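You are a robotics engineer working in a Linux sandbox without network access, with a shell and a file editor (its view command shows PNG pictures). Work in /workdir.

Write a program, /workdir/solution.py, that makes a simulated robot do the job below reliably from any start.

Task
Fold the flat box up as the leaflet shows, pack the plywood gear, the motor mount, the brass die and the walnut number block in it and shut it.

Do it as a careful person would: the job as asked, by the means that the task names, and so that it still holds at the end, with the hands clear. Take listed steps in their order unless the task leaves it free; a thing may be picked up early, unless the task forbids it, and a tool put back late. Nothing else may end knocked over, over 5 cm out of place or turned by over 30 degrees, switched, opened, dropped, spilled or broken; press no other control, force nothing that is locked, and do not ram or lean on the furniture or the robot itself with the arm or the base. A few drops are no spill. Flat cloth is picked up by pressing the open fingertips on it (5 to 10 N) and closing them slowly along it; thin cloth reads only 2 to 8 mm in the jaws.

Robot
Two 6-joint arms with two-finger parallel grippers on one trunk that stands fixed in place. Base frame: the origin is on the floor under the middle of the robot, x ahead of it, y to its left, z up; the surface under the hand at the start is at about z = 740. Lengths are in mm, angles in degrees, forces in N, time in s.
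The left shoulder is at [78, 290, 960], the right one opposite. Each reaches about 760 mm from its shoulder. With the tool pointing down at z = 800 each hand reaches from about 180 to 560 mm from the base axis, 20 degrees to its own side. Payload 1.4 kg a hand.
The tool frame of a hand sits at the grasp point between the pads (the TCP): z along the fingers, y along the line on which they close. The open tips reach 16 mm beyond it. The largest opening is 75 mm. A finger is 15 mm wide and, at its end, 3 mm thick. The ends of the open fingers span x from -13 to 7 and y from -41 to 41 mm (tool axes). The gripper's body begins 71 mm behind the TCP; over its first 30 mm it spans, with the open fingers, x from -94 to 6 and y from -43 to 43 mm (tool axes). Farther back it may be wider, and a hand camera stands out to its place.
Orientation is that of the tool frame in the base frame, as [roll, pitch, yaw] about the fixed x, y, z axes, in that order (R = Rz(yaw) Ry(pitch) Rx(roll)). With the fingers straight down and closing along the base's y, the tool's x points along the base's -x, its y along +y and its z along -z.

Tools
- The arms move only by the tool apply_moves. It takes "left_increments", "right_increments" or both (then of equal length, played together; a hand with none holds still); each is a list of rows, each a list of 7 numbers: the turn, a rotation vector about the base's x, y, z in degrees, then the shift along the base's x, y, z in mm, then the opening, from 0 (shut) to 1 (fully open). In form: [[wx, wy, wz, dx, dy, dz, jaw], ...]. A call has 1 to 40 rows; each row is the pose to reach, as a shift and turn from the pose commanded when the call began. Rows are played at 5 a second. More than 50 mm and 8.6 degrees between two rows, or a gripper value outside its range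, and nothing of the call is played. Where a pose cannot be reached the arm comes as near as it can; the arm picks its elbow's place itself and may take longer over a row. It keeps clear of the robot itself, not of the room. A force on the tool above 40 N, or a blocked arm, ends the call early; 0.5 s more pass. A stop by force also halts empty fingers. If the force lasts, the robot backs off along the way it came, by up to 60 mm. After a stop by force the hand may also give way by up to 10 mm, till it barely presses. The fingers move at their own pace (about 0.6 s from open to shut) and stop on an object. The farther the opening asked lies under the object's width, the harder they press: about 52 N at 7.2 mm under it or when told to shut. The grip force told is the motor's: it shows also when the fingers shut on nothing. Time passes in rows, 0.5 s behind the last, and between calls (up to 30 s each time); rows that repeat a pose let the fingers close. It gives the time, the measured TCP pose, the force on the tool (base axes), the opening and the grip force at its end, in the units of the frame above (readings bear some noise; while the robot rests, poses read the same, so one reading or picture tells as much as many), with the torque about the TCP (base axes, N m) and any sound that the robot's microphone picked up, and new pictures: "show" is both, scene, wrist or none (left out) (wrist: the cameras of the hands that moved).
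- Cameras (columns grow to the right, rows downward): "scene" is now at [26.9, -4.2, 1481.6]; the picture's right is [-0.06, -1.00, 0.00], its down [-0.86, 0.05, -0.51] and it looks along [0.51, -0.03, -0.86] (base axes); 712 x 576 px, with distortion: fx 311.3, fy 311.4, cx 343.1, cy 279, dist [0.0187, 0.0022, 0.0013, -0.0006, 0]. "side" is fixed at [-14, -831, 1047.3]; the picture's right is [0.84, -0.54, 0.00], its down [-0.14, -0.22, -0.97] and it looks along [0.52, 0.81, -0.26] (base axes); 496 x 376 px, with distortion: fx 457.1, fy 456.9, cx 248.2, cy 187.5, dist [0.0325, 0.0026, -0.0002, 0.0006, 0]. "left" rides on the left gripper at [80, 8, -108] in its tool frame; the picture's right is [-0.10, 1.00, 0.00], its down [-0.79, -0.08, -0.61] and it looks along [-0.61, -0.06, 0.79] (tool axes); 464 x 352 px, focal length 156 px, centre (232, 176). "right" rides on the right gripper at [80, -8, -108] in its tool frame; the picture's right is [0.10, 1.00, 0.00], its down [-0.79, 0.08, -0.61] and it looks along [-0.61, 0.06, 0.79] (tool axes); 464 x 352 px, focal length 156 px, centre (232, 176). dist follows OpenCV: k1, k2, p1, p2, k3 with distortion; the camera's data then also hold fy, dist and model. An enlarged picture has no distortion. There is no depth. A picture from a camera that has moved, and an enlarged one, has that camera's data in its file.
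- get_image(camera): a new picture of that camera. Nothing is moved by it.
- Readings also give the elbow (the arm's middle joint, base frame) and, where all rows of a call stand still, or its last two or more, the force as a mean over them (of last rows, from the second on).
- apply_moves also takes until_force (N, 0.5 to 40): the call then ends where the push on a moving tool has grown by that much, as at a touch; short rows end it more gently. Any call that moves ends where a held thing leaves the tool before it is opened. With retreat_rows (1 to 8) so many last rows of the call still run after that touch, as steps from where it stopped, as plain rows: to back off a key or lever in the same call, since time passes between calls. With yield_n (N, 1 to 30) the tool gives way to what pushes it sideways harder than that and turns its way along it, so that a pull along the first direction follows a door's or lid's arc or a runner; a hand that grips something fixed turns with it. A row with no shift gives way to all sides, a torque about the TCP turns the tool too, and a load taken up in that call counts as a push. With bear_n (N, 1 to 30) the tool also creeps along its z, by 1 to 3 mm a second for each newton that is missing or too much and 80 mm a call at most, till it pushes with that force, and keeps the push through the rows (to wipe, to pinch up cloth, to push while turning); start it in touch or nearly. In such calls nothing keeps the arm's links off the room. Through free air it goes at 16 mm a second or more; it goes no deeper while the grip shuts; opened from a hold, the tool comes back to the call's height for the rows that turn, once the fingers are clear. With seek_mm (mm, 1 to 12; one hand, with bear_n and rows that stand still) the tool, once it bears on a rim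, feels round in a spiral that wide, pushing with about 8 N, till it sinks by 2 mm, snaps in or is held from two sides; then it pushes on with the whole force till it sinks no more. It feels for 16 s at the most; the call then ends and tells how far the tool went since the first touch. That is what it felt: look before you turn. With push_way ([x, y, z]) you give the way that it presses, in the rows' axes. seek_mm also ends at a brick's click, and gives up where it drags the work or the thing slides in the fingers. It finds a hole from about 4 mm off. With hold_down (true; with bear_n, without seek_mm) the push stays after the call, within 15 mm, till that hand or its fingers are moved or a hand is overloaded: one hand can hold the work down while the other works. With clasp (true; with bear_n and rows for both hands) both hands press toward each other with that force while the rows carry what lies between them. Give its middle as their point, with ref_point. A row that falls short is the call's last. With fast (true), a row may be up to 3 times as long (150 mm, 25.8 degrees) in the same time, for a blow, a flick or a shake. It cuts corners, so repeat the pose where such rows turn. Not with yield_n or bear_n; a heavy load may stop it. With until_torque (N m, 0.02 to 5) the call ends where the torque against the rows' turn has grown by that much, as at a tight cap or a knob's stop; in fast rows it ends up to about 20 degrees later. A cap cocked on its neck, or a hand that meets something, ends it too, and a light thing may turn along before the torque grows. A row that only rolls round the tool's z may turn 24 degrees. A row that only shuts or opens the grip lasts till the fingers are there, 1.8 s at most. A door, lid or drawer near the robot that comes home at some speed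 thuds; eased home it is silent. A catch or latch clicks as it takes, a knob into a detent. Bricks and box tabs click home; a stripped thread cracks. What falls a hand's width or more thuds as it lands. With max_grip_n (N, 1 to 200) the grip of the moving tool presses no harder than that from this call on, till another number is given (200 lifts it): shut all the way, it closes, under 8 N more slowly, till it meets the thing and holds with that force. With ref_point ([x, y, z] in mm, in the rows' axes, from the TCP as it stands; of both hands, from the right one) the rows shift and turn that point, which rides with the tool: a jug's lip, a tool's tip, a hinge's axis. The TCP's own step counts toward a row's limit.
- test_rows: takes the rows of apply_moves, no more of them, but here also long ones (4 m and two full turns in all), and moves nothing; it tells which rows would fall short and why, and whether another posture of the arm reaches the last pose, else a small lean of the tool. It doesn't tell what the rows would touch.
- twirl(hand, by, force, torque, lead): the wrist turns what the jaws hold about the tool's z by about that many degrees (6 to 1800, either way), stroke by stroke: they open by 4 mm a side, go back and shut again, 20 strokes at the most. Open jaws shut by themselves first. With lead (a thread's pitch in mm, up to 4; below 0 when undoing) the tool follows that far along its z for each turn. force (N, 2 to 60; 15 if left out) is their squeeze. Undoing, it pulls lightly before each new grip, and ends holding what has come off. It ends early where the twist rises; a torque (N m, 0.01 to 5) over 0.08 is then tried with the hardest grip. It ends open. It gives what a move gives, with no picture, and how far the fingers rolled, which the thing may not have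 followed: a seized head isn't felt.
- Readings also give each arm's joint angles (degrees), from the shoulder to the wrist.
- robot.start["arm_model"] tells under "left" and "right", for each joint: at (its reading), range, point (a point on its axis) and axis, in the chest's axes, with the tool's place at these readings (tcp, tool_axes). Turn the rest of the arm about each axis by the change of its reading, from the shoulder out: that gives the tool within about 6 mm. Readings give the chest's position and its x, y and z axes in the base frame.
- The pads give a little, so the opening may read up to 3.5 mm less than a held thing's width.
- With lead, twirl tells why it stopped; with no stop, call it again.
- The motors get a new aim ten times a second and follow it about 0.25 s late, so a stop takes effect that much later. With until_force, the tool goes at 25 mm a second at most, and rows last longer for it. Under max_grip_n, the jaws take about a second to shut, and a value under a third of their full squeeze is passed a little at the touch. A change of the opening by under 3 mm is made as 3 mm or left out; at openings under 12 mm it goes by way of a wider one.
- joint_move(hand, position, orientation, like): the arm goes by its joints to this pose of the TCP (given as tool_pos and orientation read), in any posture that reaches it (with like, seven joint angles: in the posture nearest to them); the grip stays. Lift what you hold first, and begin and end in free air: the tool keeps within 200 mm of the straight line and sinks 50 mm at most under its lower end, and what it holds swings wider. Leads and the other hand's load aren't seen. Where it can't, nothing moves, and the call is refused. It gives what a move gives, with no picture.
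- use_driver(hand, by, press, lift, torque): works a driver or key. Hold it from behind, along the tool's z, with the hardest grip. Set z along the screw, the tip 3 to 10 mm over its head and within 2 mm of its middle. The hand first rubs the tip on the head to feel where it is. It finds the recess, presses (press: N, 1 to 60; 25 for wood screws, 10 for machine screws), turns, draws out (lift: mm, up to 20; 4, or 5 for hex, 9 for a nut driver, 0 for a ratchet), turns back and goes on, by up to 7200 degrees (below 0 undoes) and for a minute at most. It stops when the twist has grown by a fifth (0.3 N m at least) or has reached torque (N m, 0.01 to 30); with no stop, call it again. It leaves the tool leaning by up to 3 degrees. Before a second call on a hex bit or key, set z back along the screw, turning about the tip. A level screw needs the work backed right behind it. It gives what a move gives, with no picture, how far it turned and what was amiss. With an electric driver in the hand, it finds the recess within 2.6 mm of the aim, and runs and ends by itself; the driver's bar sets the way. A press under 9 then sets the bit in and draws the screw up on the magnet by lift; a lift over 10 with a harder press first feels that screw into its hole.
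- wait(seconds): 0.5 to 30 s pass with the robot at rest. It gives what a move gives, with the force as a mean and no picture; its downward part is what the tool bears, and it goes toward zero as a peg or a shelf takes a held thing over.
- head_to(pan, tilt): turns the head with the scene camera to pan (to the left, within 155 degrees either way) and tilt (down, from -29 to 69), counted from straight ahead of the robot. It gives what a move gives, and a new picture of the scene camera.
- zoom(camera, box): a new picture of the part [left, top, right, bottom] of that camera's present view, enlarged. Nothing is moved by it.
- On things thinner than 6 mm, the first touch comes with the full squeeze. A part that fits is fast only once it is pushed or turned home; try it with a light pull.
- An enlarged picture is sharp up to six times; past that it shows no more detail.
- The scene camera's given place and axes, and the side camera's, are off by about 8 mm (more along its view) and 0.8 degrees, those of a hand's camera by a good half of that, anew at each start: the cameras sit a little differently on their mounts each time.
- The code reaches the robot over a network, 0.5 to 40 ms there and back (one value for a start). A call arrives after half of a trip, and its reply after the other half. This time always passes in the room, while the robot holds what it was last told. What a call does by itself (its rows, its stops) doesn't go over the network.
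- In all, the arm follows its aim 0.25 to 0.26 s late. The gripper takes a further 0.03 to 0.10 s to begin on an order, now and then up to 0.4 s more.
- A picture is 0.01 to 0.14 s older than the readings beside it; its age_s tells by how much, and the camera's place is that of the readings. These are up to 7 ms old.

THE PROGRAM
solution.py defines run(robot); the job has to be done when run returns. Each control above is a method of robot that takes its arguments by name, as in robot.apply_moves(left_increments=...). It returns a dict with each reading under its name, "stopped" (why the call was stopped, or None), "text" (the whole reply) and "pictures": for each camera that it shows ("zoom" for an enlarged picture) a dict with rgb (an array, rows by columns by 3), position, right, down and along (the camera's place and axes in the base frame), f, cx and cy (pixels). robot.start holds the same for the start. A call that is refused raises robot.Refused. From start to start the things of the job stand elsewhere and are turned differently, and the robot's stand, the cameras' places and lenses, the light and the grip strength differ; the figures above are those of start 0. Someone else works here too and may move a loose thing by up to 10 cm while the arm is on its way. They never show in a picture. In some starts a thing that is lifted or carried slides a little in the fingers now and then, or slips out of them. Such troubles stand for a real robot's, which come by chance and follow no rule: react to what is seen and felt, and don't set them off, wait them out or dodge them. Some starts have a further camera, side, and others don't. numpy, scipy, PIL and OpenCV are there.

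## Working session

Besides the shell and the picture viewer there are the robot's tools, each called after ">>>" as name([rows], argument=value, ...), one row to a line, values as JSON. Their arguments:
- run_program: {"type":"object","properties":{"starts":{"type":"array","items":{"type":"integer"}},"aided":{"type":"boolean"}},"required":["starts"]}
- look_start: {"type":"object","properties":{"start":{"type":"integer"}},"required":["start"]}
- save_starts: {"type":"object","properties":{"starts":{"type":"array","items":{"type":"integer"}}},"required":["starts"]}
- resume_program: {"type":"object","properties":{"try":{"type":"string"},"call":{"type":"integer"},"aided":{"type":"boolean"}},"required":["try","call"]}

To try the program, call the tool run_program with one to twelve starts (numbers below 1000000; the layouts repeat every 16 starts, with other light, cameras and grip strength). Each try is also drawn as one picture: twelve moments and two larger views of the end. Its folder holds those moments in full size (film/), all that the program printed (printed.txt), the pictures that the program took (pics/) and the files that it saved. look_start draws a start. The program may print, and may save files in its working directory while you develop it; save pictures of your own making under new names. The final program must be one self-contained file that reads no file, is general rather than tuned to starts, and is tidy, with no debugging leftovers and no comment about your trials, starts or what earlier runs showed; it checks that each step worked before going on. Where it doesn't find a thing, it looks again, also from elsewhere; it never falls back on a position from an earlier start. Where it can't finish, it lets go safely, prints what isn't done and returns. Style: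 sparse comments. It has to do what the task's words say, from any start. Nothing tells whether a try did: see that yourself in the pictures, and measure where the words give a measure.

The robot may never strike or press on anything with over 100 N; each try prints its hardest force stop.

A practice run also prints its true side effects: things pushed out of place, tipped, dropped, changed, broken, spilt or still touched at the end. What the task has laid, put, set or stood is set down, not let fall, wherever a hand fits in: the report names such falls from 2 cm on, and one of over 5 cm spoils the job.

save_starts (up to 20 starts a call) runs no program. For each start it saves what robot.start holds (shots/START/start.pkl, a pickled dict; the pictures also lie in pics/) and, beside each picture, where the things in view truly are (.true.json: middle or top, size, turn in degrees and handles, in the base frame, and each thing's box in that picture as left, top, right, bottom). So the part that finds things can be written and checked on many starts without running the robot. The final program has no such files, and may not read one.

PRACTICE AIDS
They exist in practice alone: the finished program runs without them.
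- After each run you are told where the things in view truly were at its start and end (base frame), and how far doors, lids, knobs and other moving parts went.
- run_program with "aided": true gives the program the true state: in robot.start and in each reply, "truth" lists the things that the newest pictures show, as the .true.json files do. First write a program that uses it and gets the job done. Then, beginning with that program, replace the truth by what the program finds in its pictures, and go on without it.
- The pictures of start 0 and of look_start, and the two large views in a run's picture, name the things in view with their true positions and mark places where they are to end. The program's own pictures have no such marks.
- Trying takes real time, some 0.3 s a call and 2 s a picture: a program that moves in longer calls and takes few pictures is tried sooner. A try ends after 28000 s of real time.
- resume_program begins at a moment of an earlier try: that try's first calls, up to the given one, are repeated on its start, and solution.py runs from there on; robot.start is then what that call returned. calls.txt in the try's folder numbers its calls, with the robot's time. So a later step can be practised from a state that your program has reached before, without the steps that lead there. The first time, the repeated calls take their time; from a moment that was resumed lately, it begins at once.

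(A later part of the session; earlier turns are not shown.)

```bash
cd /workdir/dev; cat kin.py shape.py model.py motion.py
```

```text
import time
import numpy as np
import cv2
from scipy.spatial.transform import Rotation
from scipy.optimize import least_squares
from scipy import ndimage

SIGN = {'left': -1.0, 'right': 1.0}
Q_LOW = np.array([-148.0, -88.0, 2.0, -88.0, 2.0, -118.0])
Q_HIGH = np.array([173.0, 118.0, 175.0, 88.0, 178.0, 118.0])
UPPER, FORE, FORE_BEND, WRIST = 264.0, 252.24, 13.76, 74.0
TCP_IN_WRIST = np.array([44.0, 0.0, 166.3])
UP = np.array([0.0, 0.0, 1.0])


def vec(*a):
    return np.array(a, float)


def unit(v):
    v = np.asarray(v, float)
    return v / np.linalg.norm(v)


def rx(a):
    c, s = np.cos(np.radians(a)), np.sin(np.radians(a))
    return np.array([[1, 0, 0], [0, c, -s], [0, s, c]])


def ry(a):
    c, s = np.cos(np.radians(a)), np.sin(np.radians(a))
    return np.array([[c, 0, s], [0, 1, 0], [-s, 0, c]])


def rz(a):
    c, s = np.cos(np.radians(a)), np.sin(np.radians(a))
    return np.array([[c, -s, 0], [s, c, 0], [0, 0, 1]])


def rot(v):
    return cv2.Rodrigues(np.radians(np.asarray(v, float)))[0]


def rotvec(R):
    return np.degrees(Rotation.from_matrix(R).as_rotvec())


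def pose(R=np.eye(3), p=(0, 0, 0)):
    T = np.eye(4)
    T[:3, :3] = R
    T[:3, 3] = p
    return T


def inv(T):
    return pose(T[:3, :3].T, -T[:3, :3].T @ T[:3, 3])


def apply(T, p):
    return np.asarray(p, float) @ T[:3, :3].T + T[:3, 3]


def arm_root(side):
    return vec(60.0, -300.0 * SIGN[side], 960.0)


def chain(side, q):
    """Shoulder, elbow, wrist pitch joint, wrist centre and the tool's pose."""
    s = SIGN[side]
    Z = rz(s * q[0])
    shoulder = arm_root(side) + 20 * Z[:, 0]
    elbow = shoulder + UPPER * (Z @ ry(q[1]))[:, 2]
    pitch = elbow + FORE * (Z @ ry(q[1] + q[2] - FORE_BEND))[:, 2]
    A = Z @ ry(q[1] + q[2] + q[3])
    wrist = pitch + WRIST * A[:, 2]
    R = A @ rx(s * (q[4] - 90)) @ rz(s * q[5])
    return shoulder, elbow, pitch, wrist, pose(R, wrist + R @ TCP_IN_WRIST)


def fk(side, q):
    return chain(side, q)[4]


def ik(side, T):
    """Joint angles, and how far the nearest joint is from its end (below 0: out of reach)."""
    s = SIGN[side]
    w = T[:3, 3] - T[:3, :3] @ TCP_IN_WRIST - arm_root(side)
    phi = np.degrees(np.arctan2(w[1], w[0]))
    M = rz(-phi) @ T[:3, :3]
    a = np.arctan2(M[0, 2], M[2, 2]) % (2 * np.pi)
    c = -np.degrees(np.arcsin(np.clip(M[1, 2], -1, 1)))
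    d = np.degrees(np.arctan2(M[1, 0], M[1, 1]))
    r, h = np.hypot(w[0], w[1]) - 20 - WRIST * np.sin(a), w[2] - WRIST * np.cos(a)
    span = np.hypot(r, h)
    bend = np.arccos(np.clip((span ** 2 - UPPER ** 2 - FORE ** 2) / (2 * UPPER * FORE), -1, 1))
    q2 = np.degrees(np.arctan2(r, h) - np.arctan2(FORE * np.sin(bend), UPPER + FORE * np.cos(bend)))
    q3 = np.degrees(bend) + FORE_BEND
    q = vec(s * phi, q2, q3, np.degrees(a) - q2 - q3, 90 + s * c, s * d)
    return q, min((q - Q_LOW).min(), (Q_HIGH - q).min(), UPPER + FORE - span)


TRUNK = vec(-80, -430, 790), vec(160, 430, 850)
TIP = vec(0, 0, 16)
DOWN = ry(180)
STIFFNESS = vec(1.15, 1.3, 1.25, 0.25, 0.22, 0.18)
# Balls (x, y, z, radius) in the tool's frame; a finger's y counts from its pad.
FINGER_BALLS = np.array([
    (3.5, 1, 13.5, 2.5), (-3, 1, 13.5, 2.5), (2, 2, 3, 4), (-13, 2, 1, 4), (1, 3, -12, 5), (-14, 3, -12, 5),
    (-28, 3, -13, 5), (-1, 6, -28, 8), (-22, 6, -28, 8), (-44, 5, -28, 7), (-3, 12, -49, 12), (-28, 12, -49, 12),
    (-52, 10, -47, 11), (-72, 8, -47, 9), (-90, 8, -51, 8)], float)
BODY_BALLS = np.array([(x, y, -76, 16) for x in (-6, -44, -82) for y in (-32, 0, 32)]
                      + [(-44, 0, z, 33) for z in (-105, -135, -165)]
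                      + [(x, 0, -121, 10) for x in (5, 25, 45, 65)] + [(88, 0, -118, 27)], float)
RADII = np.r_[FINGER_BALLS[:, 3], FINGER_BALLS[:, 3], BODY_BALLS[:, 3], 35, 35, 40, 45, 40, 38, 38, 38, 52, 40, 40]
IS_FINGER = np.arange(len(RADII)) < 2 * len(FINGER_BALLS)
IS_TIP = IS_FINGER & (RADII < 4.5)
HAND = np.arange(len(RADII)) < 2 * len(FINGER_BALLS) + len(BODY_BALLS)
SHUT_FINGERS = np.array([(x, s * np.interp(d, (0, 28, 72), (2.7, 5, 23) if x > 0 else (2.7, 5, 14)), -d)
                         for d in np.arange(0, 56, 2.0) for x in (6, -5 - d) for s in (-1, 1)])


def turns(axis, degrees):
    a = np.radians(np.asarray(degrees, float))
    R = np.zeros(a.shape + (3, 3))
    i, j = (axis + 1) % 3, (axis + 2) % 3
    R[..., axis, axis], R[..., i, i], R[..., j, j], R[..., j, i], R[..., i, j] = 1, np.cos(a), np.cos(a), np.sin(a), -np.sin(a)
    return R


def tip_poses(R, tip):
    """Tool poses with these orientations whose fingertips lie at these points."""
    p = tip - R @ TIP
    T = np.zeros(p.shape[:-1] + (4, 4))
    T[..., :3, :3], T[..., :3, 3], T[..., 3, 3] = R, p, 1
    return T


def lifted(T, d):
    T = np.array(T)
    T[..., :3, 3] += d
    return T


def many_ik(side, T):
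    """Like ik, for an array of poses."""
    s, R = SIGN[side], T[..., :3, :3]
    w = T[..., :3, 3] - R @ TCP_IN_WRIST - arm_root(side)
    phi = np.degrees(np.arctan2(w[..., 1], w[..., 0]))
    M = turns(2, -phi) @ R
    a = np.arctan2(M[..., 0, 2], M[..., 2, 2]) % (2 * np.pi)
    c = -np.degrees(np.arcsin(np.clip(M[..., 1, 2], -1, 1)))
    d = np.degrees(np.arctan2(M[..., 1, 0], M[..., 1, 1]))
    r, h = np.hypot(w[..., 0], w[..., 1]) - 20 - WRIST * np.sin(a), w[..., 2] - WRIST * np.cos(a)
    bend = np.arccos(np.clip((r * r + h * h - UPPER ** 2 - FORE ** 2) / (2 * UPPER * FORE), -1, 1))
    q2 = np.degrees(np.arctan2(r, h) - np.arctan2(FORE * np.sin(bend), UPPER + FORE * np.cos(bend)))
    q3 = np.degrees(bend) + FORE_BEND
    return np.stack([s * phi, q2, q3, np.degrees(a) - q2 - q3, 90 + s * c, s * d], -1)


def joint_room(q):
    """Degrees to the nearest end of a joint's range, or to a stretched elbow."""
    return np.minimum(np.minimum(q - Q_LOW, Q_HIGH - q).min(-1), (q[..., 2] - 30) / 2)


def links(side, q):
    """Each joint's place and the axes of the link behind it, for an array of joint angles."""
    s = SIGN[side]
    Z = turns(2, s * q[..., 0])
    shoulder = arm_root(side) + 20 * Z[..., 0]
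    elbow = shoulder + UPPER * (Z @ turns(1, q[..., 1]))[..., 2]
    F = Z @ turns(1, q[..., 1] + q[..., 2])
    pitch = elbow + 245 * F[..., 2] - 60 * F[..., 0]
    A = Z @ turns(1, q[..., 1] + q[..., 2] + q[..., 3])
    R = A @ turns(0, s * (q[..., 4] - 90)) @ turns(2, s * q[..., 5])
    return shoulder, elbow, pitch, pitch + WRIST * A[..., 2], F, A, R


def compliance(side, q):
    """Degrees that each soft joint gives for a force (N) and a torque (N m) at the fingertips."""
    shoulder, elbow, pitch, wrist, _, A, R = links(side, q)
    tip, s = wrist + R @ (TCP_IN_WRIST + TIP), SIGN[side]
    joints = [(arm_root(side), s * UP + 0 * tip), (shoulder, A[..., 1]), (elbow, A[..., 1]), (pitch, A[..., 1]),
              (wrist, s * A[..., 0]), (wrist, s * R[..., 2])]
    return np.stack([np.concatenate([np.cross(axis, tip - p) / 1000, axis], -1) for p, axis in joints], -2) / STIFFNESS[:, None]


def deflection(side, q, force):
    return (compliance(side, q)[..., :3] @ force[..., None])[..., 0]


def hand_balls(T, opening):
    """Centres of the balls that stand for a hand."""
    finger = FINGER_BALLS[:, :3]
    local = np.r_[finger, finger * (1, -1, 1), BODY_BALLS[:, :3]]
    spread = np.outer(np.r_[np.ones(len(finger)), -np.ones(len(finger)), np.zeros(len(BODY_BALLS))], (0, 0.5, 0))
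    return T[..., None, :3, 3] + (local + np.asarray(opening, float)[..., None, None] * spread) @ np.swapaxes(T[..., :3, :3], -1, -2)


def arm_balls(side, q, opening):
    shoulder, elbow, pitch, wrist, F, A, R = links(side, q)
    hand = hand_balls(tip_poses(R, wrist + R @ (TCP_IN_WRIST + TIP)), opening)
    rest = [wrist - 48 * A[..., 0], wrist - 70 * A[..., 0], (wrist + pitch) / 2 - 30 * A[..., 0]]
    rest += [pitch - k * F[..., 2] for k in (0, 45, 90, 135, 180)]
    rest += [elbow - 25 * F[..., 0], 0.7 * elbow + 0.3 * shoulder, 0.4 * elbow + 0.6 * shoulder]
    return np.concatenate([hand, np.stack(rest, -2)], -2)


def block_gap(points, low, high):
    d = np.maximum(low - points, points - high)
    out = np.maximum(d, 0)
    return np.sqrt(np.einsum('...i,...i', out, out)) + np.minimum(np.maximum(np.maximum(d[..., 0], d[..., 1]), d[..., 2]), 0)


def seen_from(T, points):
    return (points - T[..., None, :3, 3]) @ T[..., :3, :3]


def trunk_gap(balls):
    return (block_gap(balls, *TRUNK) - RADII).min(-1)


def arms_gap(a, b):
    square = (a * a).sum(-1)[..., :, None] + (b * b).sum(-1)[..., None, :] - 2 * a @ np.swapaxes(b, -1, -2)
    return (np.sqrt(np.maximum(square, 0)) - RADII - RADII[:, None]).min((-1, -2))


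TABLE_Z = 740.0
CARD = 2.8
FLOOR_Z = TABLE_Z + CARD / 2


def mirrored(half):
    return half + [(u, -v) for u, v in half[::-1]]


def make_panels():
    """name: (parent, point on the crease, outward direction, outline), on the flat blank."""
    panels = {
        'base': (None, None, None, mirrored([(81.5, 86.5), (-81.5, 86.5)])),
        'front': ('base', (81.5, 0), (1, 0), mirrored([(132.5, 87.7), (88, 87.7), (81.5, 86.5)])),
        'top': ('front', (132.5, 0), (1, 0), mirrored([(139.5, 83.4), (132.5, 83.4)])),
        'inner': ('top', (139.5, 0), (1, 0), mirrored(
            [(187.7, 30), (190.8, 32), (190.8, 63), (187.7, 65), (187.7, 80.5), (139.5, 83.2)])),
        'back': ('base', (-81.5, 0), (-1, 0), mirrored([(-81.5, 86.3), (-132.7, 86.3)])),
        'lid': ('back', (-132.7, 0), (-1, 0), mirrored([(-132.7, 82.5), (-285.7, 82.5)])),
        'flap': ('lid', (-285.7, 0), (-1, 0), mirrored([(-285.7, 77), (-328, 65.7)])),
    }
    ear = [(78.5, 89.6), (137, 89.6), (137, 125.3), (117, 135.2), (78.5, 135.2)]
    wing = [(-139, 82.4), (-140.5, 90), (-146, 100), (-157, 109.5), (-171, 118.3), (-185.3, 125),
            (-261.7, 125), (-278.5, 82.4)]
    for s, tag in ((1, '+'), (-1, '-')):
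        panels['side' + tag] = ('base', (0, 86.5 * s), (0, s), [
            (78.5, 86.5 * s), (78.5, 137 * s), (-78.5, 137 * s), (-78.5, 86.5 * s)])
        for e, name in ((1, 'front_ear'), (-1, 'back_ear')):
            panels[name + tag] = ('side' + tag, (78.5 * e, 0), (e, 0), [(u * e, v * s) for u, v in ear])
        panels['wing' + tag] = ('lid', (0, 82.4 * s), (0, s), [(u, v * s) for u, v in wing])
    return panels


PANELS = make_panels()


def hinge(name, angle):
    _, point, out, _ = PANELS[name]
    p = vec(*point, 0)
    R = rot(np.cross(vec(*out, 0), UP) * angle)
    return pose(R, p - R @ p)


def panel_poses(box, angles):
    poses = {'base': box}
    for name, (parent, *_) in PANELS.items():
        if parent:
            poses[name] = poses[parent] @ hinge(name, angles[name]) if angles.get(name) else poses[parent]
    return poses


def box_pose(x, y, heading):
    return pose(rz(heading), (x, y, FLOOR_Z))


def outline(name, z=0.0):
    flat = np.array(PANELS[name][3], float)
    return np.c_[flat, np.full(len(flat), z)]


def outline_samples(step=6.0):
    """Points along every panel's rim, with the rim's direction."""
    samples = {}
    for name in PANELS:
        corners, points, along = outline(name), [], []
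        for a, b in zip(corners, np.roll(corners, -1, 0)):
            n = int(np.linalg.norm(b - a) / step)
            points += [a + (b - a) * (i + 0.5) / n for i in range(n)]
            along += [unit(b - a)] * n
        samples[name] = np.array(points), np.array(along)
    return samples


RIMS = outline_samples()


class Trouble(Exception):
    pass


def blend(A, B, t):
    return pose(rot(rotvec(B[:3, :3] @ A[:3, :3].T) * t) @ A[:3, :3], A[:3, 3] * (1 - t) + B[:3, 3] * t)


def strides(A, B, mm, degrees):
    return max(np.linalg.norm(B[:3, 3] - A[:3, 3]) / mm, np.linalg.norm(rotvec(B[:3, :3] @ A[:3, :3].T)) / degrees)


def line(A, B, mm=30.0, degrees=6.0):
    n = max(1, int(np.ceil(strides(A, B, mm, degrees))))
    return [blend(A, B, (i + 1) / n) for i in range(n)]


class Arm:
    """Keeps the commanded pose and learns how far each joint trails it through friction."""

    def __init__(self, side, belief, reading):
        self.side, self.belief = side, belief
        self.read(reading)
        self.command = pose(Rotation.from_euler('xyz', reading[side + '_orientation'], degrees=True).as_matrix(),
                            reading[side + '_tool_pos'])
        self.aim, self.way, self.jaw, self.push = self.q.copy(), np.zeros(6), 1.0, np.zeros(3)
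        self.load = np.zeros(6)
        self.weights = np.array([np.diag([2.0, 60.0, 4.0])] * 6)
        self.sums = np.array([W @ (band, slope, 0) for W, band, slope in
                              zip(self.weights, (0.3, 1.3, 1.1, 1.1, 0.8, 0.7), (0, 0.12, 0.2, 0, 0, 0))])

    def read(self, reading):
        self.q = np.delete(np.array(reading[self.side + '_joint angles'], float), 2)
        self.width = reading[self.side + '_gripper_width']

    def lag(self):
        return self.q - ik(self.side, self.command)[0]

    def features(self, q, way):
        return np.c_[-way, -way * joint_loads(self.side, q), np.ones(6)]

    def expected_lag(self, q, way):
        return (self.features(q, way) * np.linalg.solve(self.weights, self.sums[..., None])[..., 0]).sum(1)

    def learn(self, moved):
        for j, (f, lag) in enumerate(zip(self.features(self.q, self.way), self.lag())):
            if moved[j]:
                self.weights[j] += 4 * np.outer(f, f)
                self.sums[j] += 4 * f * lag

    def tool(self):
        return true_tool(self.side, self.belief[self.side], self.q, self.lag())

    def aimed(self):
        return true_tool(self.side, self.belief[self.side], self.aim, -self.way)

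    def joints(self, T, way=np.zeros(6)):
        q = ik(self.side, T)[0]
        for _ in range(3):
            q = ik(self.side, T @ inv(true_tool(self.side, self.belief[self.side], q, -way)) @ fk(self.side, q))[0]
        return q

    def insist(self, goal, limit):
        """Leans harder toward a pose, up to this force. Gives how far the fingertips are from it."""
        T, give = self.tool(), compliance(self.side, self.aim)
        error = np.r_[(apply(goal, TIP) - apply(T, TIP)) / 1000, np.radians(rotvec(goal[:3, :3] @ T[:3, :3].T))]
        softness = (give.T * STIFFNESS) @ np.radians(give) + np.diag([0.001] * 3 + [0.15] * 3)
        for part, step, most in zip((self.load[:3], self.load[3:]), np.linalg.solve(softness, error).reshape(2, 3), (limit, 0.5)):
            part += step
            part /= max(1, np.linalg.norm(part) / most)
        return 1000 * np.linalg.norm(error[:3])

    def commands(self, path, pushes):
        """For each true pose, what to command so that the tips get there despite friction, and push as asked."""
        commands, self.run = [], np.zeros(6)
        for T, push in zip(path, pushes):
            change = self.joints(T, self.way) - self.aim
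            way = np.where(np.abs(change) > 0.08, np.sign(change), self.way)
            self.run = np.where(way == self.way, self.run, 0) + np.abs(change)
            self.way, self.aim, self.push = way, self.joints(T, way), push
            q = self.aim - self.expected_lag(self.aim, way) + compliance(self.side, self.aim) @ (self.load + np.r_[push, 0, 0, 0])
            q = np.clip(q, Q_LOW + 1.5, Q_HIGH - 1.5)
            q[2] = max(q[2], FORE_BEND + 3)
            commands.append(fk(self.side, q))
        return commands


class Rig:
    """The robot, with poses given and told as they truly are."""

    def __init__(self, robot):
        self.robot = robot
        self.white = {name: white_point(robot.start['pictures'][name], grey_pixels(name, robot.start['pictures'][name]))
                      for name in ('scene', 'left', 'right')}
        self.belief = Belief(np.zeros(3))
        self.arms = {side: Arm(side, self.belief, robot.start) for side in SIGN}
        self.reply = robot.start

    def view(self, name, picture):
        view = View(picture, self.white[name])
        view.name = name
        if name in SIGN:
            view.q, view.lag = self.arms[name].q, self.arms[name].lag()
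        view.T = self.belief.camera(view, self.belief[name])
        return view

    def picture(self, name):
        return self.view(name, self.robot.get_image(camera=name)['pictures'][name])

    def zoomed(self, name, box):
        return self.view(name, self.robot.zoom(camera=name, box=[int(b) for b in box])['pictures']['zoom'])

    def play(self, paths, jaws=None, pushes=None, free=False, **options):
        """Runs true tool poses, five a second. A jaw is one opening or one for each pose."""
        count = max(len(path) for path in paths.values())
        padded = lambda items: list(items) + [items[-1]] * (count - len(items))
        steps = {}
        for side, path in paths.items():
            arm = self.arms[side]
            openings = padded(np.atleast_1d((jaws or {}).get(side, arm.jaw)))
            forces = padded(np.atleast_2d((pushes or {}).get(side, np.zeros(3))))
            steps[side] = [(arm.command, arm.jaw)] + list(zip(arm.commands(padded(path), forces), openings))
        rows = {side: [] for side in paths}
        for i in range(count):
            n = max(1, int(np.ceil(max(strides(s[i][0], s[i + 1][0], 48, 8.3) for s in steps.values()))))
            for side, s in steps.items():
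                rows[side] += [(blend(s[i][0], s[i + 1][0], (k + 1) / n), s[i + 1][1]) for k in range(n)]
        while rows:
            self.send({side: r[:40] for side, r in rows.items()}, options)
            rows = {side: r[40:] for side, r in rows.items() if r[40:]}
        if free:
            for side in paths:
                self.arms[side].learn(self.arms[side].run > 2.5)

    def send(self, rows, options):
        arguments = {}
        for side, items in rows.items():
            arm = self.arms[side]
            R, p = arm.command[:3, :3], arm.command[:3, 3]
            arguments[side + '_increments'] = [np.r_[rotvec(T[:3, :3] @ R.T), T[:3, 3] - p, jaw].tolist() for T, jaw in items]
        self.reply = self.robot.apply_moves(**arguments, **options)
        for side, items in rows.items():
            self.arms[side].command, self.arms[side].jaw = items[-1]
        for arm in self.arms.values():
            arm.read(self.reply)
        if self.reply['stopped'] or 'out of reach' in self.reply['text']:
            raise Trouble('a move was cut short: %s' % self.reply['stopped'])

    def settle(self, side, T, tolerance=1.0, tries=2):
        arm = self.arms[side]
        for _ in range(tries):
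            if strides(arm.tool(), T, tolerance, 2.0) < 1:
                break
            arm.aim = arm.q.copy()
            self.play({side: [T, T]})
```

```bash
cd /workdir/dev; cat plan.py
```

```text
PANEL_BOUNDS = {name: (outline(name, -CARD / 2).min(0), outline(name, CARD / 2).max(0)) for name in PANELS}
PARKS = [vec(a, b, c, d, 90, 0) for a in (-5, -25, -45, -70) for b, c, d in ((5, 95, 65), (-20, 90, 70))]


def table_slack(balls, part=np.s_[:]):
    """Clearance beyond what is needed, in mm, as in the two below."""
    height = balls[..., 2] - RADII[part] - TABLE_Z
    return np.where(IS_TIP[part], 8 * (height + 2.5), np.where(IS_FINGER[part], 4 * height, height - 10)).min(-1)


def box_slack(balls, panels, touched=(), part=np.s_[:]):
    slack = 99
    for name, T in panels.items():
        gap = block_gap(seen_from(T, balls), *PANEL_BOUNDS[name]) - RADII[part]
        near = 99 if name in touched else 4 * (gap - 0.5)
        slack = np.minimum(slack, np.where(IS_FINGER[part], near, gap - 5).min(-1))
    return slack


def shapes_of(angles, changes):
    """Each panel's poses in the box's frame, for a list of changes to the angles."""
    states = [panel_poses(np.eye(4), {**angles, **change}) for change in changes]
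    return {name: np.array([state[name] for state in states]) for name in PANELS}


class Stroke:
    """Ways of doing one thing with one hand, in the box's frame: tool poses [way, step], and for
    each step the opening, the downward push and the box's shape. Ways that foul the box are dropped."""

    def __init__(self, T, opening, shapes, press=0.0, touched=(), cost=0.0):
        self.opening, self.press = (np.broadcast_to(a, T.shape[1]).astype(float) for a in (opening, press))
        self.shapes = shapes
        balls = hand_balls(T, self.opening)
        slack = np.minimum(table_slack(balls + FLOOR_Z * UP, HAND), box_slack(balls, shapes, touched, HAND)).min(1)
        keep = slack > 0
        self.T, self.slack, self.cost = T[keep], slack[keep], np.broadcast_to(cost, len(T))[keep]


class Way:
    def __init__(self, stroke, side, index, score, q, balls):
        self.side, self.score, self.q, self.balls = side, score, q, balls
        self.T, self.opening, self.pushes = stroke.T[index], stroke.opening, -np.outer(stroke.press, UP)


class Room:
    """What stands round the box, as blocks (pose, low corner, high corner)."""

    def __init__(self):
        self.blocks = {}

    def slack(self, balls, touched=()):
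        slack = np.minimum(trunk_gap(balls) - 14, table_slack(balls))
        for name, (T, low, high) in self.blocks.items():
            gap = block_gap(seen_from(T, balls), low, high) - RADII
            near = 99 if name in touched else 2 * (gap - 3)
            slack = np.minimum(slack, np.where(IS_FINGER, near, gap - 10).min(-1))
        return slack

    def box_gap(self, panels):
        """How far the box stays from the trunk and from what stands round it."""
        points = np.concatenate([apply(T, RIMS[name][0][::3]) for name, T in panels.items()])
        gaps = [block_gap(seen_from(T, points), low, high).min() for T, low, high in self.blocks.values()]
        return min(gaps + [block_gap(points, *TRUNK).min()])

    def ways(self, stroke, box, sides=tuple(SIGN), tried=30, touched=()):
        """A stroke's possible ways with the box at this pose, the best first."""
        found = []
        for side in sides:
            q = many_ik(side, box @ stroke.T)
            room = 2 * (joint_room(q).min(1) - 5)
            room[np.abs(np.diff(q, axis=1)).max((1, 2), initial=0) > 100] = -1
            slack = np.minimum(room, stroke.slack)
            bonus = 0.1 * np.minimum(room, 40) - stroke.cost - np.maximum(80 - q[..., 2].min(1), 0) / 8
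            order = np.argsort(-np.minimum(slack, 12) - bonus)
            order = order[slack[order] > 0]
            if len(order) > tried:
                order = order[np.r_[np.arange(tried // 3), np.linspace(tried // 3, len(order) - 1, tried - tried // 3).astype(int)]]
            balls = arm_balls(side, q[order], stroke.opening)
            slack = np.minimum(slack[order], self.slack(balls, touched).min(1))
            order, balls, slack = order[slack > 0], balls[slack > 0], slack[slack > 0]
            slack = np.minimum(slack, box_slack(seen_from(box, balls[..., ~HAND, :]), stroke.shapes, (), ~HAND).min(1))
            if stroke.press.any():
                driven = q[order] + deflection(side, q[order], -np.outer(stroke.press, UP))
                slack = np.minimum(slack, trunk_gap(arm_balls(side, driven, stroke.opening)).min(1) - 12)
                slack = np.minimum(slack, 2 * (joint_room(driven).min(1) - 3))
            found += [Way(stroke, side, i, min(s, 12) + bonus[i], q[i], b) for i, s, b in zip(order, slack, balls) if s > 0]
        return sorted(found, key=lambda way: -way.score)

    def pair(self, work, hold, box):
        """The best way of working together with a way of holding by the other hand."""
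        ways, best = self.ways(work, box), None
        holds = self.ways(hold, box, {OTHER[way.side] for way in ways}, 60)
        for way in ways:
            others = [h for h in holds if h.side != way.side]
            if not others or best and way.score + others[0].score < best[0]:
                continue
            pressed = np.array([h.balls[-1] for h in others])
            gaps = arms_gap(pressed[:, None], way.balls[None, ::2]).min(1) - 24
            for other, gap in zip(others, gaps):
                score = way.score + other.score + min(gap - 25, 0) / 2
                if gap > 0 and (not best or score > best[0]):
                    best = score, way, other
        return best

    def route(self, side, start, goal, opening, other, boxes, load=None):
        """Joint angles to pass through on a free way from start to goal, or None."""
        def slack(q):
            balls = arm_balls(side, q, opening)
            spare = np.minimum(np.minimum(self.slack(balls), box_slack(balls, boxes)) - 6, arms_gap(balls, other) - 16)
            spare = np.minimum(spare, 2 * (balls[..., IS_TIP, 2].min(-1) - TABLE_Z - 25))
            return np.minimum(spare, 4 * (joint_room(q) - 3))

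        ends = np.minimum(slack(np.array([start, goal])) - 3, 0)

        def free(a, b):
            q = np.linspace(a, b, int(np.abs(b - a).max() / 2) + 2)
            near_start, near_goal = (np.abs(q - end).max(1) < 12 for end in (start, goal))
            return (slack(q) >= np.minimum(ends[0] * near_start, ends[1] * near_goal)).all()

        if free(start, goal):
            return [goal]
        rng = np.random.default_rng(0)
        raised = [many_ik(side, lifted(fk(side, q), (0, 0, z))) for q in (start, goal) for z in (40, 90)]
        around = [end + rng.normal(0, 1, (25, 6)) * (12, 12, 15, 20, 15, 20) for end in (start, goal, (start + goal) / 2)]
        stops = np.concatenate([raised, PARKS, *around])
        stops = stops[slack(stops) > 4]
        length = lambda a, b: np.abs((a - b) * (1.3, 1.3, 1, 0.7, 0.6, 0.4)).max()
        stops = sorted(stops, key=lambda q: length(start, q) + length(q, goal))[:40]
        firsts, lasts = [], []
        for q in stops:
            first, last = free(start, q), free(q, goal)
            if first and last:
                return [q, goal]
            firsts += [q] * int(first)
            lasts += [q] * int(last)
        for a, b in sorted(((a, b) for a in firsts for b in lasts), key=lambda ab: length(start, ab[0]) + length(*ab) + length(ab[1], goal))[:80]:
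            if free(a, b):
                return [a, b, goal]


def leanings(most, count, seed=0):
    """Orientations with the fingers within so many degrees of straight down, and their tilts."""
    rng = np.random.default_rng(seed)
    tilt, toward, yaw = most * rng.random(count) ** 0.7, rng.uniform(0, 360, count), rng.uniform(0, 360, count)
    return turns(2, toward) @ turns(1, tilt) @ turns(2, yaw - toward) @ DOWN, tilt


class Mover(Rig):
    """Brings the hands to where they work, round whatever is in the way."""

    def __init__(self, robot):
        super().__init__(robot)
        self.room = Room()

    def balls(self, side):
        arm = self.arms[side]
        return arm_balls(side, many_ik(side, arm.aimed()), 75 * arm.jaw)

    def try_go(self, side, goal, opening):
        arm = self.arms[side]
        start = many_ik(side, arm.aimed())
        stops = self.room.route(side, start, goal, max(opening, 75 * arm.jaw), self.balls(OTHER[side]), self.belief.panels())
        if stops is None:
            return False
        path = []
        for a, b in zip([start] + stops, stops):
            n = int(np.abs((b - a) * (1.2, 1.2, 1, 0.8, 0.8, 0.7)).max() / 5.5) + 1
            path += [fk(side, q) for q in np.linspace(a, b, n + 1)[1:]]
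        self.play({side: path + path[-1:]}, {side: opening / 75}, free=True)
        return True

    def park(self, side, clear_of=None):
        for q in PARKS:
            balls = arm_balls(side, q, 75)
            spare = min(self.room.slack(balls), box_slack(balls, self.belief.panels()))
            if spare > 15 and (clear_of is None or arms_gap(balls, clear_of).min() > 35):
                if self.try_go(side, q, 75 * self.arms[side].jaw):
                    return
        raise Trouble('the %s arm has nowhere to go' % side)

    def make_room(self, way):
        if arms_gap(self.balls(OTHER[way.side]), way.balls).min() < 30:
            self.park(OTHER[way.side], way.balls)

    def go(self, way):
        if not self.try_go(way.side, way.q[0], way.opening[0]):
            self.park(OTHER[way.side], way.balls)
            if not self.try_go(way.side, way.q[0], way.opening[0]):
                raise Trouble('there is no free way for the %s hand' % way.side)

    def follow(self, side, T, opening=None, pushes=None, mm=14.0, **options):
        """Passes through these poses from where the hand is, in short rows."""
        arm = self.arms[side]
        T = np.reshape(T, (-1, 4, 4))
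        opening = np.broadcast_to(75 * arm.jaw if opening is None else opening, len(T))
        pushes = np.broadcast_to(np.zeros(3) if pushes is None else pushes, (len(T), 3))
        path, jaws, forces, last = [], [], [], (arm.aimed(), 75 * arm.jaw, arm.push)
        for step in zip(T, opening, pushes):
            part = line(last[0], step[0], mm, 7)
            path += part
            jaws += list(np.linspace(last[1], step[1], len(part) + 1)[1:] / 75)
            forces += list(np.linspace(last[2], step[2], len(part) + 1)[1:])
            last = step
        self.play({side: path}, {side: np.clip(jaws, 0, 1)}, {side: forces}, **options)

    def force(self, side, goal, opening, limit=27, lag=7, tries=4):
        """Goes to a pose against a load, leaning harder while the hand falls behind. Gives by how much it still does."""
        for _ in range(tries):
            self.follow(side, goal, opening, mm=10)
            behind = self.arms[side].insist(goal, limit)
            if behind < lag:
                break
        return behind

    def relax(self, side):
        arm = self.arms[side]
        arm.load = np.zeros(6)
        self.play({side: [arm.tool()] * 2})
```

```bash
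cd /workdir/dev; cat fold.py
```

```text
FLAP_LENGTH = {'side+': 50.5, 'side-': 50.5, 'wing+': 42.6, 'wing-': 42.6, 'flap': 42.3, 'inner': 48.2}
FLAP_SPAN = {'side+': (-55, 55), 'side-': (-55, 55), 'wing+': (-250, -198), 'wing-': (198, 250), 'flap': (-50, 50),
             'inner': (-16, 16), 'front': (-16, 16)}


def crease_frame(angles, name):
    """In the box's frame: x along the crease, y outward over the flat panel, z up from its parent."""
    parent, point, out, _ = PANELS[name]
    return panel_poses(np.eye(4), angles)[parent] @ pose(np.c_[np.cross(vec(*out, 0), UP), vec(*out, 0), UP], (*point, 0))


def sprung(angle):
    """Where a crease comes to rest after being bent that far."""
    return max(0.55 * (angle - 9), 0)


def rim(name, angle):
    return (rx(angle) @ vec(0, FLAP_LENGTH[name], -CARD / 2))[1:] - (0, CARD / 2)


def fork_stroke(angles, name, rows, changes, touched):
    """The jaws work across a crease. Rows: the inner fingertip's place and height, the hand's inward roll,
    the opening and the downward push."""
    inner, z, roll, opening, press = np.array(rows, float).T[:5]
    along, flip, pitch = np.array([(along, flip, pitch) for along in np.linspace(*FLAP_SPAN[name], 5) for flip in (0, 180)
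                                   for pitch in (-24, -12, 0, 12, 24)], float).T[..., None]
    R = turns(0, roll) @ turns(1, pitch) @ turns(2, flip) @ DOWN
    zero = np.zeros(R.shape[:2])
    pin = np.stack([along + zero, inner + zero, CARD / 2 + z + 2.5 * np.maximum(np.sin(np.radians(roll)), 0) + zero], -1)
    middle = np.stack([zero, opening / 2 + zero, 5.5 * np.abs(np.sin(np.radians(pitch))) + zero], -1)
    T = crease_frame(angles, name) @ tip_poses(R, pin + (turns(0, roll) @ middle[..., None])[..., 0])
    cost = np.abs(pitch[:, 0]) / 3 + np.abs(along[:, 0] - np.mean(FLAP_SPAN[name])) / 40
    return Stroke(T, opening, shapes_of(angles, changes), press, touched, cost)


def flap_stroke(angles, name, rows):
    """A fork stroke whose rows end with the flap's angle."""
    if name == 'inner':
        return fork_stroke(angles, name, [(y - 4, *rest) for y, *rest in rows], [{'top': 0, name: row[-1]} for row in rows],
                           ('front', 'top', name))
    return fork_stroke(angles, name, rows, [{name: row[-1]} for row in rows], (name, PANELS[name][0]))


def landing(pin, wide, roll, press, angle, high):
    return ([(pin, z, roll, wide, 0, angle) for z in (max(high + 20, 42), 7, 3, 0)]
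            + [(pin, 0, roll, wide, press * k, angle) for k in (0.5, 1)])


def raised(angles, name):
    return angles[name] + (angles['top'] if name == 'inner' else 0)


def prise_stroke(angles, name, most=46):
    """One finger pins the card at the crease, the other grips the flap's edge, and the hand rolls it up."""
    start = raised(angles, name)
    edge = rim(name, start) + (4 * (name == 'inner'), 0)
    rows = landing(-8, edge[0] + 12, -3.2, 18, start, edge[1])
    wide = edge[0] + 3
    for roll in np.r_[-3.4, -3.4, -1.5, -1.5, np.linspace(2, most, int(most / 6.5) + 1), [most] * 4]:
        rows.append((-4, 0, roll, wide, 18, start + 1.06 * (roll + 3.4)))
    rest = sprung(rows[-1][-1])
    loose = min(FLAP_LENGTH[name] + 22, 75)
    rows += [(-4, 0, most, loose - 6, 14, rest), (-4, 0, most - 6, loose, 6, rest), (-7, 8, most - 12, loose, 0, rest),
             (-8, 26, most / 2, loose, 0, rest), (-8, rim(name, rest)[1] + 26, most / 3, loose, 0, rest)]
    return flap_stroke({**angles, 'top': 0} if name == 'inner' else angles, name, rows)


def bend_stroke(angles, name, most=34):
    """The jaws close on a raised flap and bend it inward as far as it goes."""
    start = raised(angles, name)
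    edge = rim(name, start)
    rows = landing(-20, edge[0] + 27, -3, 16, start, edge[1])
    for angle in np.linspace(start, 90 + most, 11):
        roll = np.interp(angle, (start + 15, 90 + most), (-3, most))
        rows.append((-18, 0, roll, (rx(-roll) @ vec(0, *(rim(name, angle) + (18, 0))))[1] - 2, 16, angle))
    rows += [(-11, 0, most, 9, 8, angle), (-3.5, 0, most, 0, 5, angle), (-3.5, 0, most, 0, 5, angle)]
    rows += [(-3.5, 0, most * 0.7, 22, 8, 95), (-3.5, 0, most * 0.3, 32, 6, 76), (-7, 8, 0, 38, 0, 76), (-8, 68, 0, 38, 0, 76)]
    return flap_stroke(angles, name, rows)


def carry_stroke(angles, name, roll):
    """The jaws take a standing wall; the four middle rows ride with the box."""
    start, held = angles[name], 90 + roll
    y, z = 24 * np.cos(np.radians(held)), 24 * np.sin(np.radians(held))
    top = rim(name, start)[0]
    wide = abs(top - y) + 36
    apart = (min(y, top) - 18, wide)
    rows = [(apart[0], 74, roll, wide, 0, start), (apart[0], z - wide / 2 * np.sin(np.radians(roll)), roll, wide, 0, start)]
    rows += [(y, z, roll, 0, 0, held)] * 5
    return flap_stroke(angles, name, rows + rows[1::-1])


def on_inner_wall(front, fold, distance):
    return sum(length * rx(angle)[1:, 1] for length, angle in ((51, front), (7, front + fold / 7), (distance, front + fold)))


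def lift_rows(f, g):
    """The jaws take the inner wall and draw the front wall part of the way up by it.
    Rows: the inner fingertip's place and height, the hand's roll, the opening, the wall's angle and that of its inner part."""
    y, z = on_inner_wall(f, 75 - f, 18)
    wide = min(on_inner_wall(f, g, 48)[0] - y + 24, 60)
    rows = [(y - 14 + rise / 4, z + 3 + rise, -15, wide, f, g) for rise in (60, 0)]
    for a in (f, f, 18, 36, 54, 74, 74, 50, 36):
        roll = 0.42 * a - 15
        rows.append((*on_inner_wall(a, 90 + roll - a, 18), roll, 0, a, 90 + roll - a))
    y, z = rows[-1][:2]
    return rows + [(y - 12, z, 0, 40, 32, g), (y - 12, z + 52, -10, 40, 32, g)]


def roll_rows(f, g):
    """The shut fingers sweep the front wall up and its inner wall over, then open, go down astride it and pinch it home."""
    rows = [(y, z, roll, 0, max(a, f), g) for a, y, z, roll in (
        (32, 36, 14, -35), (45, 31, 24, -32), (60, 22, 33, -28), (75, 12, 39, -25), (88, 3, 45, -22)) if a >= min(f - 8, 60)]
    y, z, roll = rows[0][:3]
    rows = [(y + 14 - rise * np.tan(np.radians(roll)), z + rise, roll, 0, f, g) for rise in (80, 40, 0)] + rows
    return rows + [(-4, 57, -22, 0, 92, g), (-20, 66, -22, 0, 95, 60), (-38, 64, -22, 0, 95, 70), (-39, 54, -22, 0, 95, 85),
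                   (-38, 51, -22, 50, 90, 92), (-37, 43, -19, 44, 90, 106), (-34, 36, -16, 38, 90, 120),
                   (-29, 30, -12, 31, 90, 135), (-23, 25, -9, 24, 90, 150), (-15, 21, -4, 16, 90, 165), (-3.5, 19, 0, 0, 90, 180),
                   (-19, 20, 0, 31, 90, 180), (-19, 80, 0, 31, 90, 180)]


def wall_stroke(angles, rows):
    changes = [{'front': f, 'top': g / 2, 'inner': g / 2, 'front_ear+': 90, 'front_ear-': 90} for *_, f, g in rows]
    return fork_stroke(angles, 'front', [(*row[:4], 0) for row in rows], changes, ('front', 'top', 'inner', 'front_ear+', 'front_ear-'))


def against(panel, name, spot, R, sign):
    """Poses of the shut fingers as they touch a panel with their tips over a spot, pushing along its normal
    times sign; and where on the panel they touch."""
    local = np.swapaxes(panel[..., :3, :3], -1, -2) @ R
    points = SHUT_FINGERS @ np.swapaxes(local, -1, -2)
    low, high = PANEL_BOUNDS[name]
    flat = points[..., :2] + spot[..., None, :]
    depth = np.where(((flat > low[:2] - 1) & (flat < high[:2] + 1)).all(-1), sign * points[..., 2], -9)
    share = np.exp(depth - depth.max(-1, keepdims=True))
    tip = np.concatenate([np.broadcast_to(spot, depth.shape[:-1] + (2,)), -sign * (depth.max(-1, keepdims=True) + CARD / 2)], -1)
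    return panel @ tip_poses(local, tip), (flat * share[..., None]).sum(-2) / share.sum(-1)[..., None]


def hover(T, height=78):
    return lifted(T, np.maximum(height - T[..., 2, 3] - 16 * T[..., 2, 2], 30)[..., None] * UP)


def sweep_stroke(angles, name, spots, changes, back, badness, follow=(0,), tilt=50):
    """The shut fingers push a panel from behind through these changes of the angles, and leave it as it springs back."""
    shapes = shapes_of(angles, [changes[0]] * 2 + changes + [back] * 3)
    panel, rng = shapes[name], np.random.default_rng(1)
    R = leanings(tilt, 1000)[0]
    spot, share = np.array(spots, float)[rng.integers(len(spots), size=len(R))], rng.choice(follow, len(R))
    turned = np.cumsum([vec(0, 0, 0)] + [rotvec(b[:3, :3] @ a[:3, :3].T) for a, b in zip(panel, panel[1:])], 0)
    turned -= turned[2:-3].mean(0)
    along = Rotation.from_rotvec(np.radians(share[:, None, None] * turned).reshape(-1, 3)).as_matrix()
    T, touch = against(panel, name, spot[:, None], along.reshape(len(R), -1, 3, 3) @ R[:, None], 1)
    for i, off in ((0, 8), (1, 8), (-2, 6), (-1, 6)):
        T[:, i] = lifted(T[:, i], -off * panel[i, :3, 2])
    T[:, 0], T[:, -1] = hover(T[:, 0], 90), hover(T[:, -1], 90)
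    cost = badness(touch[:, 2:-3]) + 6 * (1 + R[:, 2, 2])
    return Stroke(T[cost < 20], 0, shapes, 0, (name,), cost[cost < 20])


def hold_stroke(work, low, high, name='base', press=18):
    """The shut fingers pin a panel that lies on the table, clear of the box all through the work."""
    panel = work.shapes[name][0]
    R = leanings(45, 900, 2)[0]
    T = against(panel, name, np.random.default_rng(3).uniform(low, high, (len(R), 2)), R, -1)[0]
    picks = np.linspace(0, len(work.opening) - 1, 4).astype(int)
    T = np.stack([hover(T, 90), lifted(T, 6 * UP)] + [T] * len(picks), 1)
    shapes = {key: states[np.r_[0, 0, picks]] for key, states in work.shapes.items()}
    return Stroke(T, 0, shapes, [0, 0, 0] + [press] * (len(picks) - 1), (name,), 10 * (1 + R[:, 2, 2]))


def ear_strokes(angles, name):
    """An ear is pushed low and far from its crease, or its side wall gives way first."""
    e, s = (1 if 'front' in name else -1), (1 if name[-1] == '+' else -1)
    spots = [(e * u, s * v) for u in (120, 126) for v in (98, 106, 114)]
    steps = np.linspace(angles[name], 136, int((136 - angles[name]) / 14) + 2)

    def badness(touch):
        lever, height = np.abs(touch[..., 0]) - 78.5, np.abs(touch[..., 1]) - 86.5
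        lean = ((0.45 * steps + 5) * np.cos(np.radians(steps)) * height / lever).max(1)
        return np.maximum(lean - 8, 0) ** 2 / 8 + np.maximum(38 - lever.min(1), 0) / 2

    work = sweep_stroke(angles, name, spots, [{name: a} for a in steps], {name: 70}, badness, (0, 0.25, 0.5), 40)
    return work, hold_stroke(work, (-65, -65), (65, 65))


def wall_strokes(angles, rows):
    work = wall_stroke(angles, rows(angles['front'], raised(angles, 'inner')))
    return work, hold_stroke(work, (-45, -30), (-10, 30), press=22)


class Folder(Mover):
    def look(self, side):
        pass

    def reach(self, way):
        """Brings the hand to a way's first pose and gives the way's poses as the box is seen from there."""
        self.make_room(way)
        self.go(way)
        self.look(way.side)
        return self.belief.box() @ way.T

    def best(self, *strokes):
        for stroke in strokes:
            for way in self.room.ways(stroke, self.belief.box()):
                return way
        raise Trouble('no hand can reach')

    def prise(self, name):
        angles = self.belief.angles()
        way = self.best(*[prise_stroke(angles, name, most) for most in (46, 40)])
        side, T, opening, pushes = way.side, self.reach(way), way.opening, way.pushes
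        self.follow(side, T[:6], opening[:6], pushes[:6], max_grip_n=200)
        self.play({side: T[6:-5]}, {side: (opening[6] - 14) / 75}, {side: pushes[6:-5]}, max_grip_n=16)
        held = self.arms[side].width > opening[6] - 11 and self.reply[side + '_grip_force'] > 3
        tell(self, side, name, 'prised %s' % held, side)
        self.follow(side, T[-5:], opening[-5:], pushes[-5:], max_grip_n=200)
        self.look(side)

    def bend(self, name, hold=6):
        way = self.best(bend_stroke(self.belief.angles(), name))
        side, T, opening, pushes = way.side, self.reach(way), way.opening, way.pushes
        self.follow(side, T[:-4], opening[:-4], pushes[:-4])
        tell(self, side, name, 'bent', side)
        self.robot.wait(seconds=hold)
        self.follow(side, T[-4:], opening[-4:], pushes[-4:])
        self.look(side)

    def carry_ways(self, goal):
        box, angles = self.belief.box(), self.belief.angles()
        path = np.array([blend(box, goal, t) for t in (0, 0, 0, 0.25, 0.5, 0.75, 1, 1, 1)])
        strokes = [carry_stroke(angles, name, roll) for name in ('side+', 'side-') if angles[name] > 55 for roll in (-10, 5)]
        return sorted((way for stroke in strokes for way in self.room.ways(stroke, path)), key=lambda way: -way.score)

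    def carry(self, goal):
        way = self.carry_ways(goal)[0]
        side, T = way.side, self.reach(way)
        self.follow(side, T[[0, 1, 2, 2, 2]], way.opening[[0, 1, 2, 2, 2]])
        box = self.belief.box()
        self.play({side: [B @ way.T[2] for B in line(box, goal, 12, 3) + [goal]]})
        self.follow(side, goal @ way.T[[7, 7, 8]], way.opening[7])
        self.belief.x[62:65] = *goal[:2, 3], np.degrees(np.arctan2(goal[1, 0], goal[0, 0]))
        self.belief.loosen(4, 2)
        self.look(side)

    def pin(self, work, hold):
        best = self.room.pair(work, hold, self.belief.box())
        if not best:
            raise Trouble('no way to hold and fold')
        _, way, holder = best
        self.follow(holder.side, self.reach(holder)[:4], 0, holder.pushes[:4])
        self.go(way)
        self.look(way.side)
        return way, holder

    def unpin(self, holder):
        T = self.arms[holder.side].aimed()
        self.follow(holder.side, [T, hover(T, FLOOR_Z + 90)], 0)

    def fold_ear(self, name):
        way, holder = self.pin(*ear_strokes(self.belief.angles(), name))
        T = self.belief.box() @ way.T
        self.follow(way.side, T[:-3], 0)
        self.robot.wait(seconds=3)
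        peek(self, 'ear')
        self.follow(way.side, T[-3:], 0)
        self.unpin(holder)
        self.look(way.side)

    def lift_front(self):
        way, holder = self.pin(*wall_strokes(self.belief.angles(), lift_rows))
        side, T = way.side, self.belief.box() @ way.T
        self.follow(side, T[:9], way.opening[:9], mm=9)
        tell(self, side, 'front', 'lifted', side); log(self.robot.state())
        self.robot.wait(seconds=2)
        self.follow(side, T[9:], way.opening[9:])
        self.unpin(holder)
        self.look(side)
```

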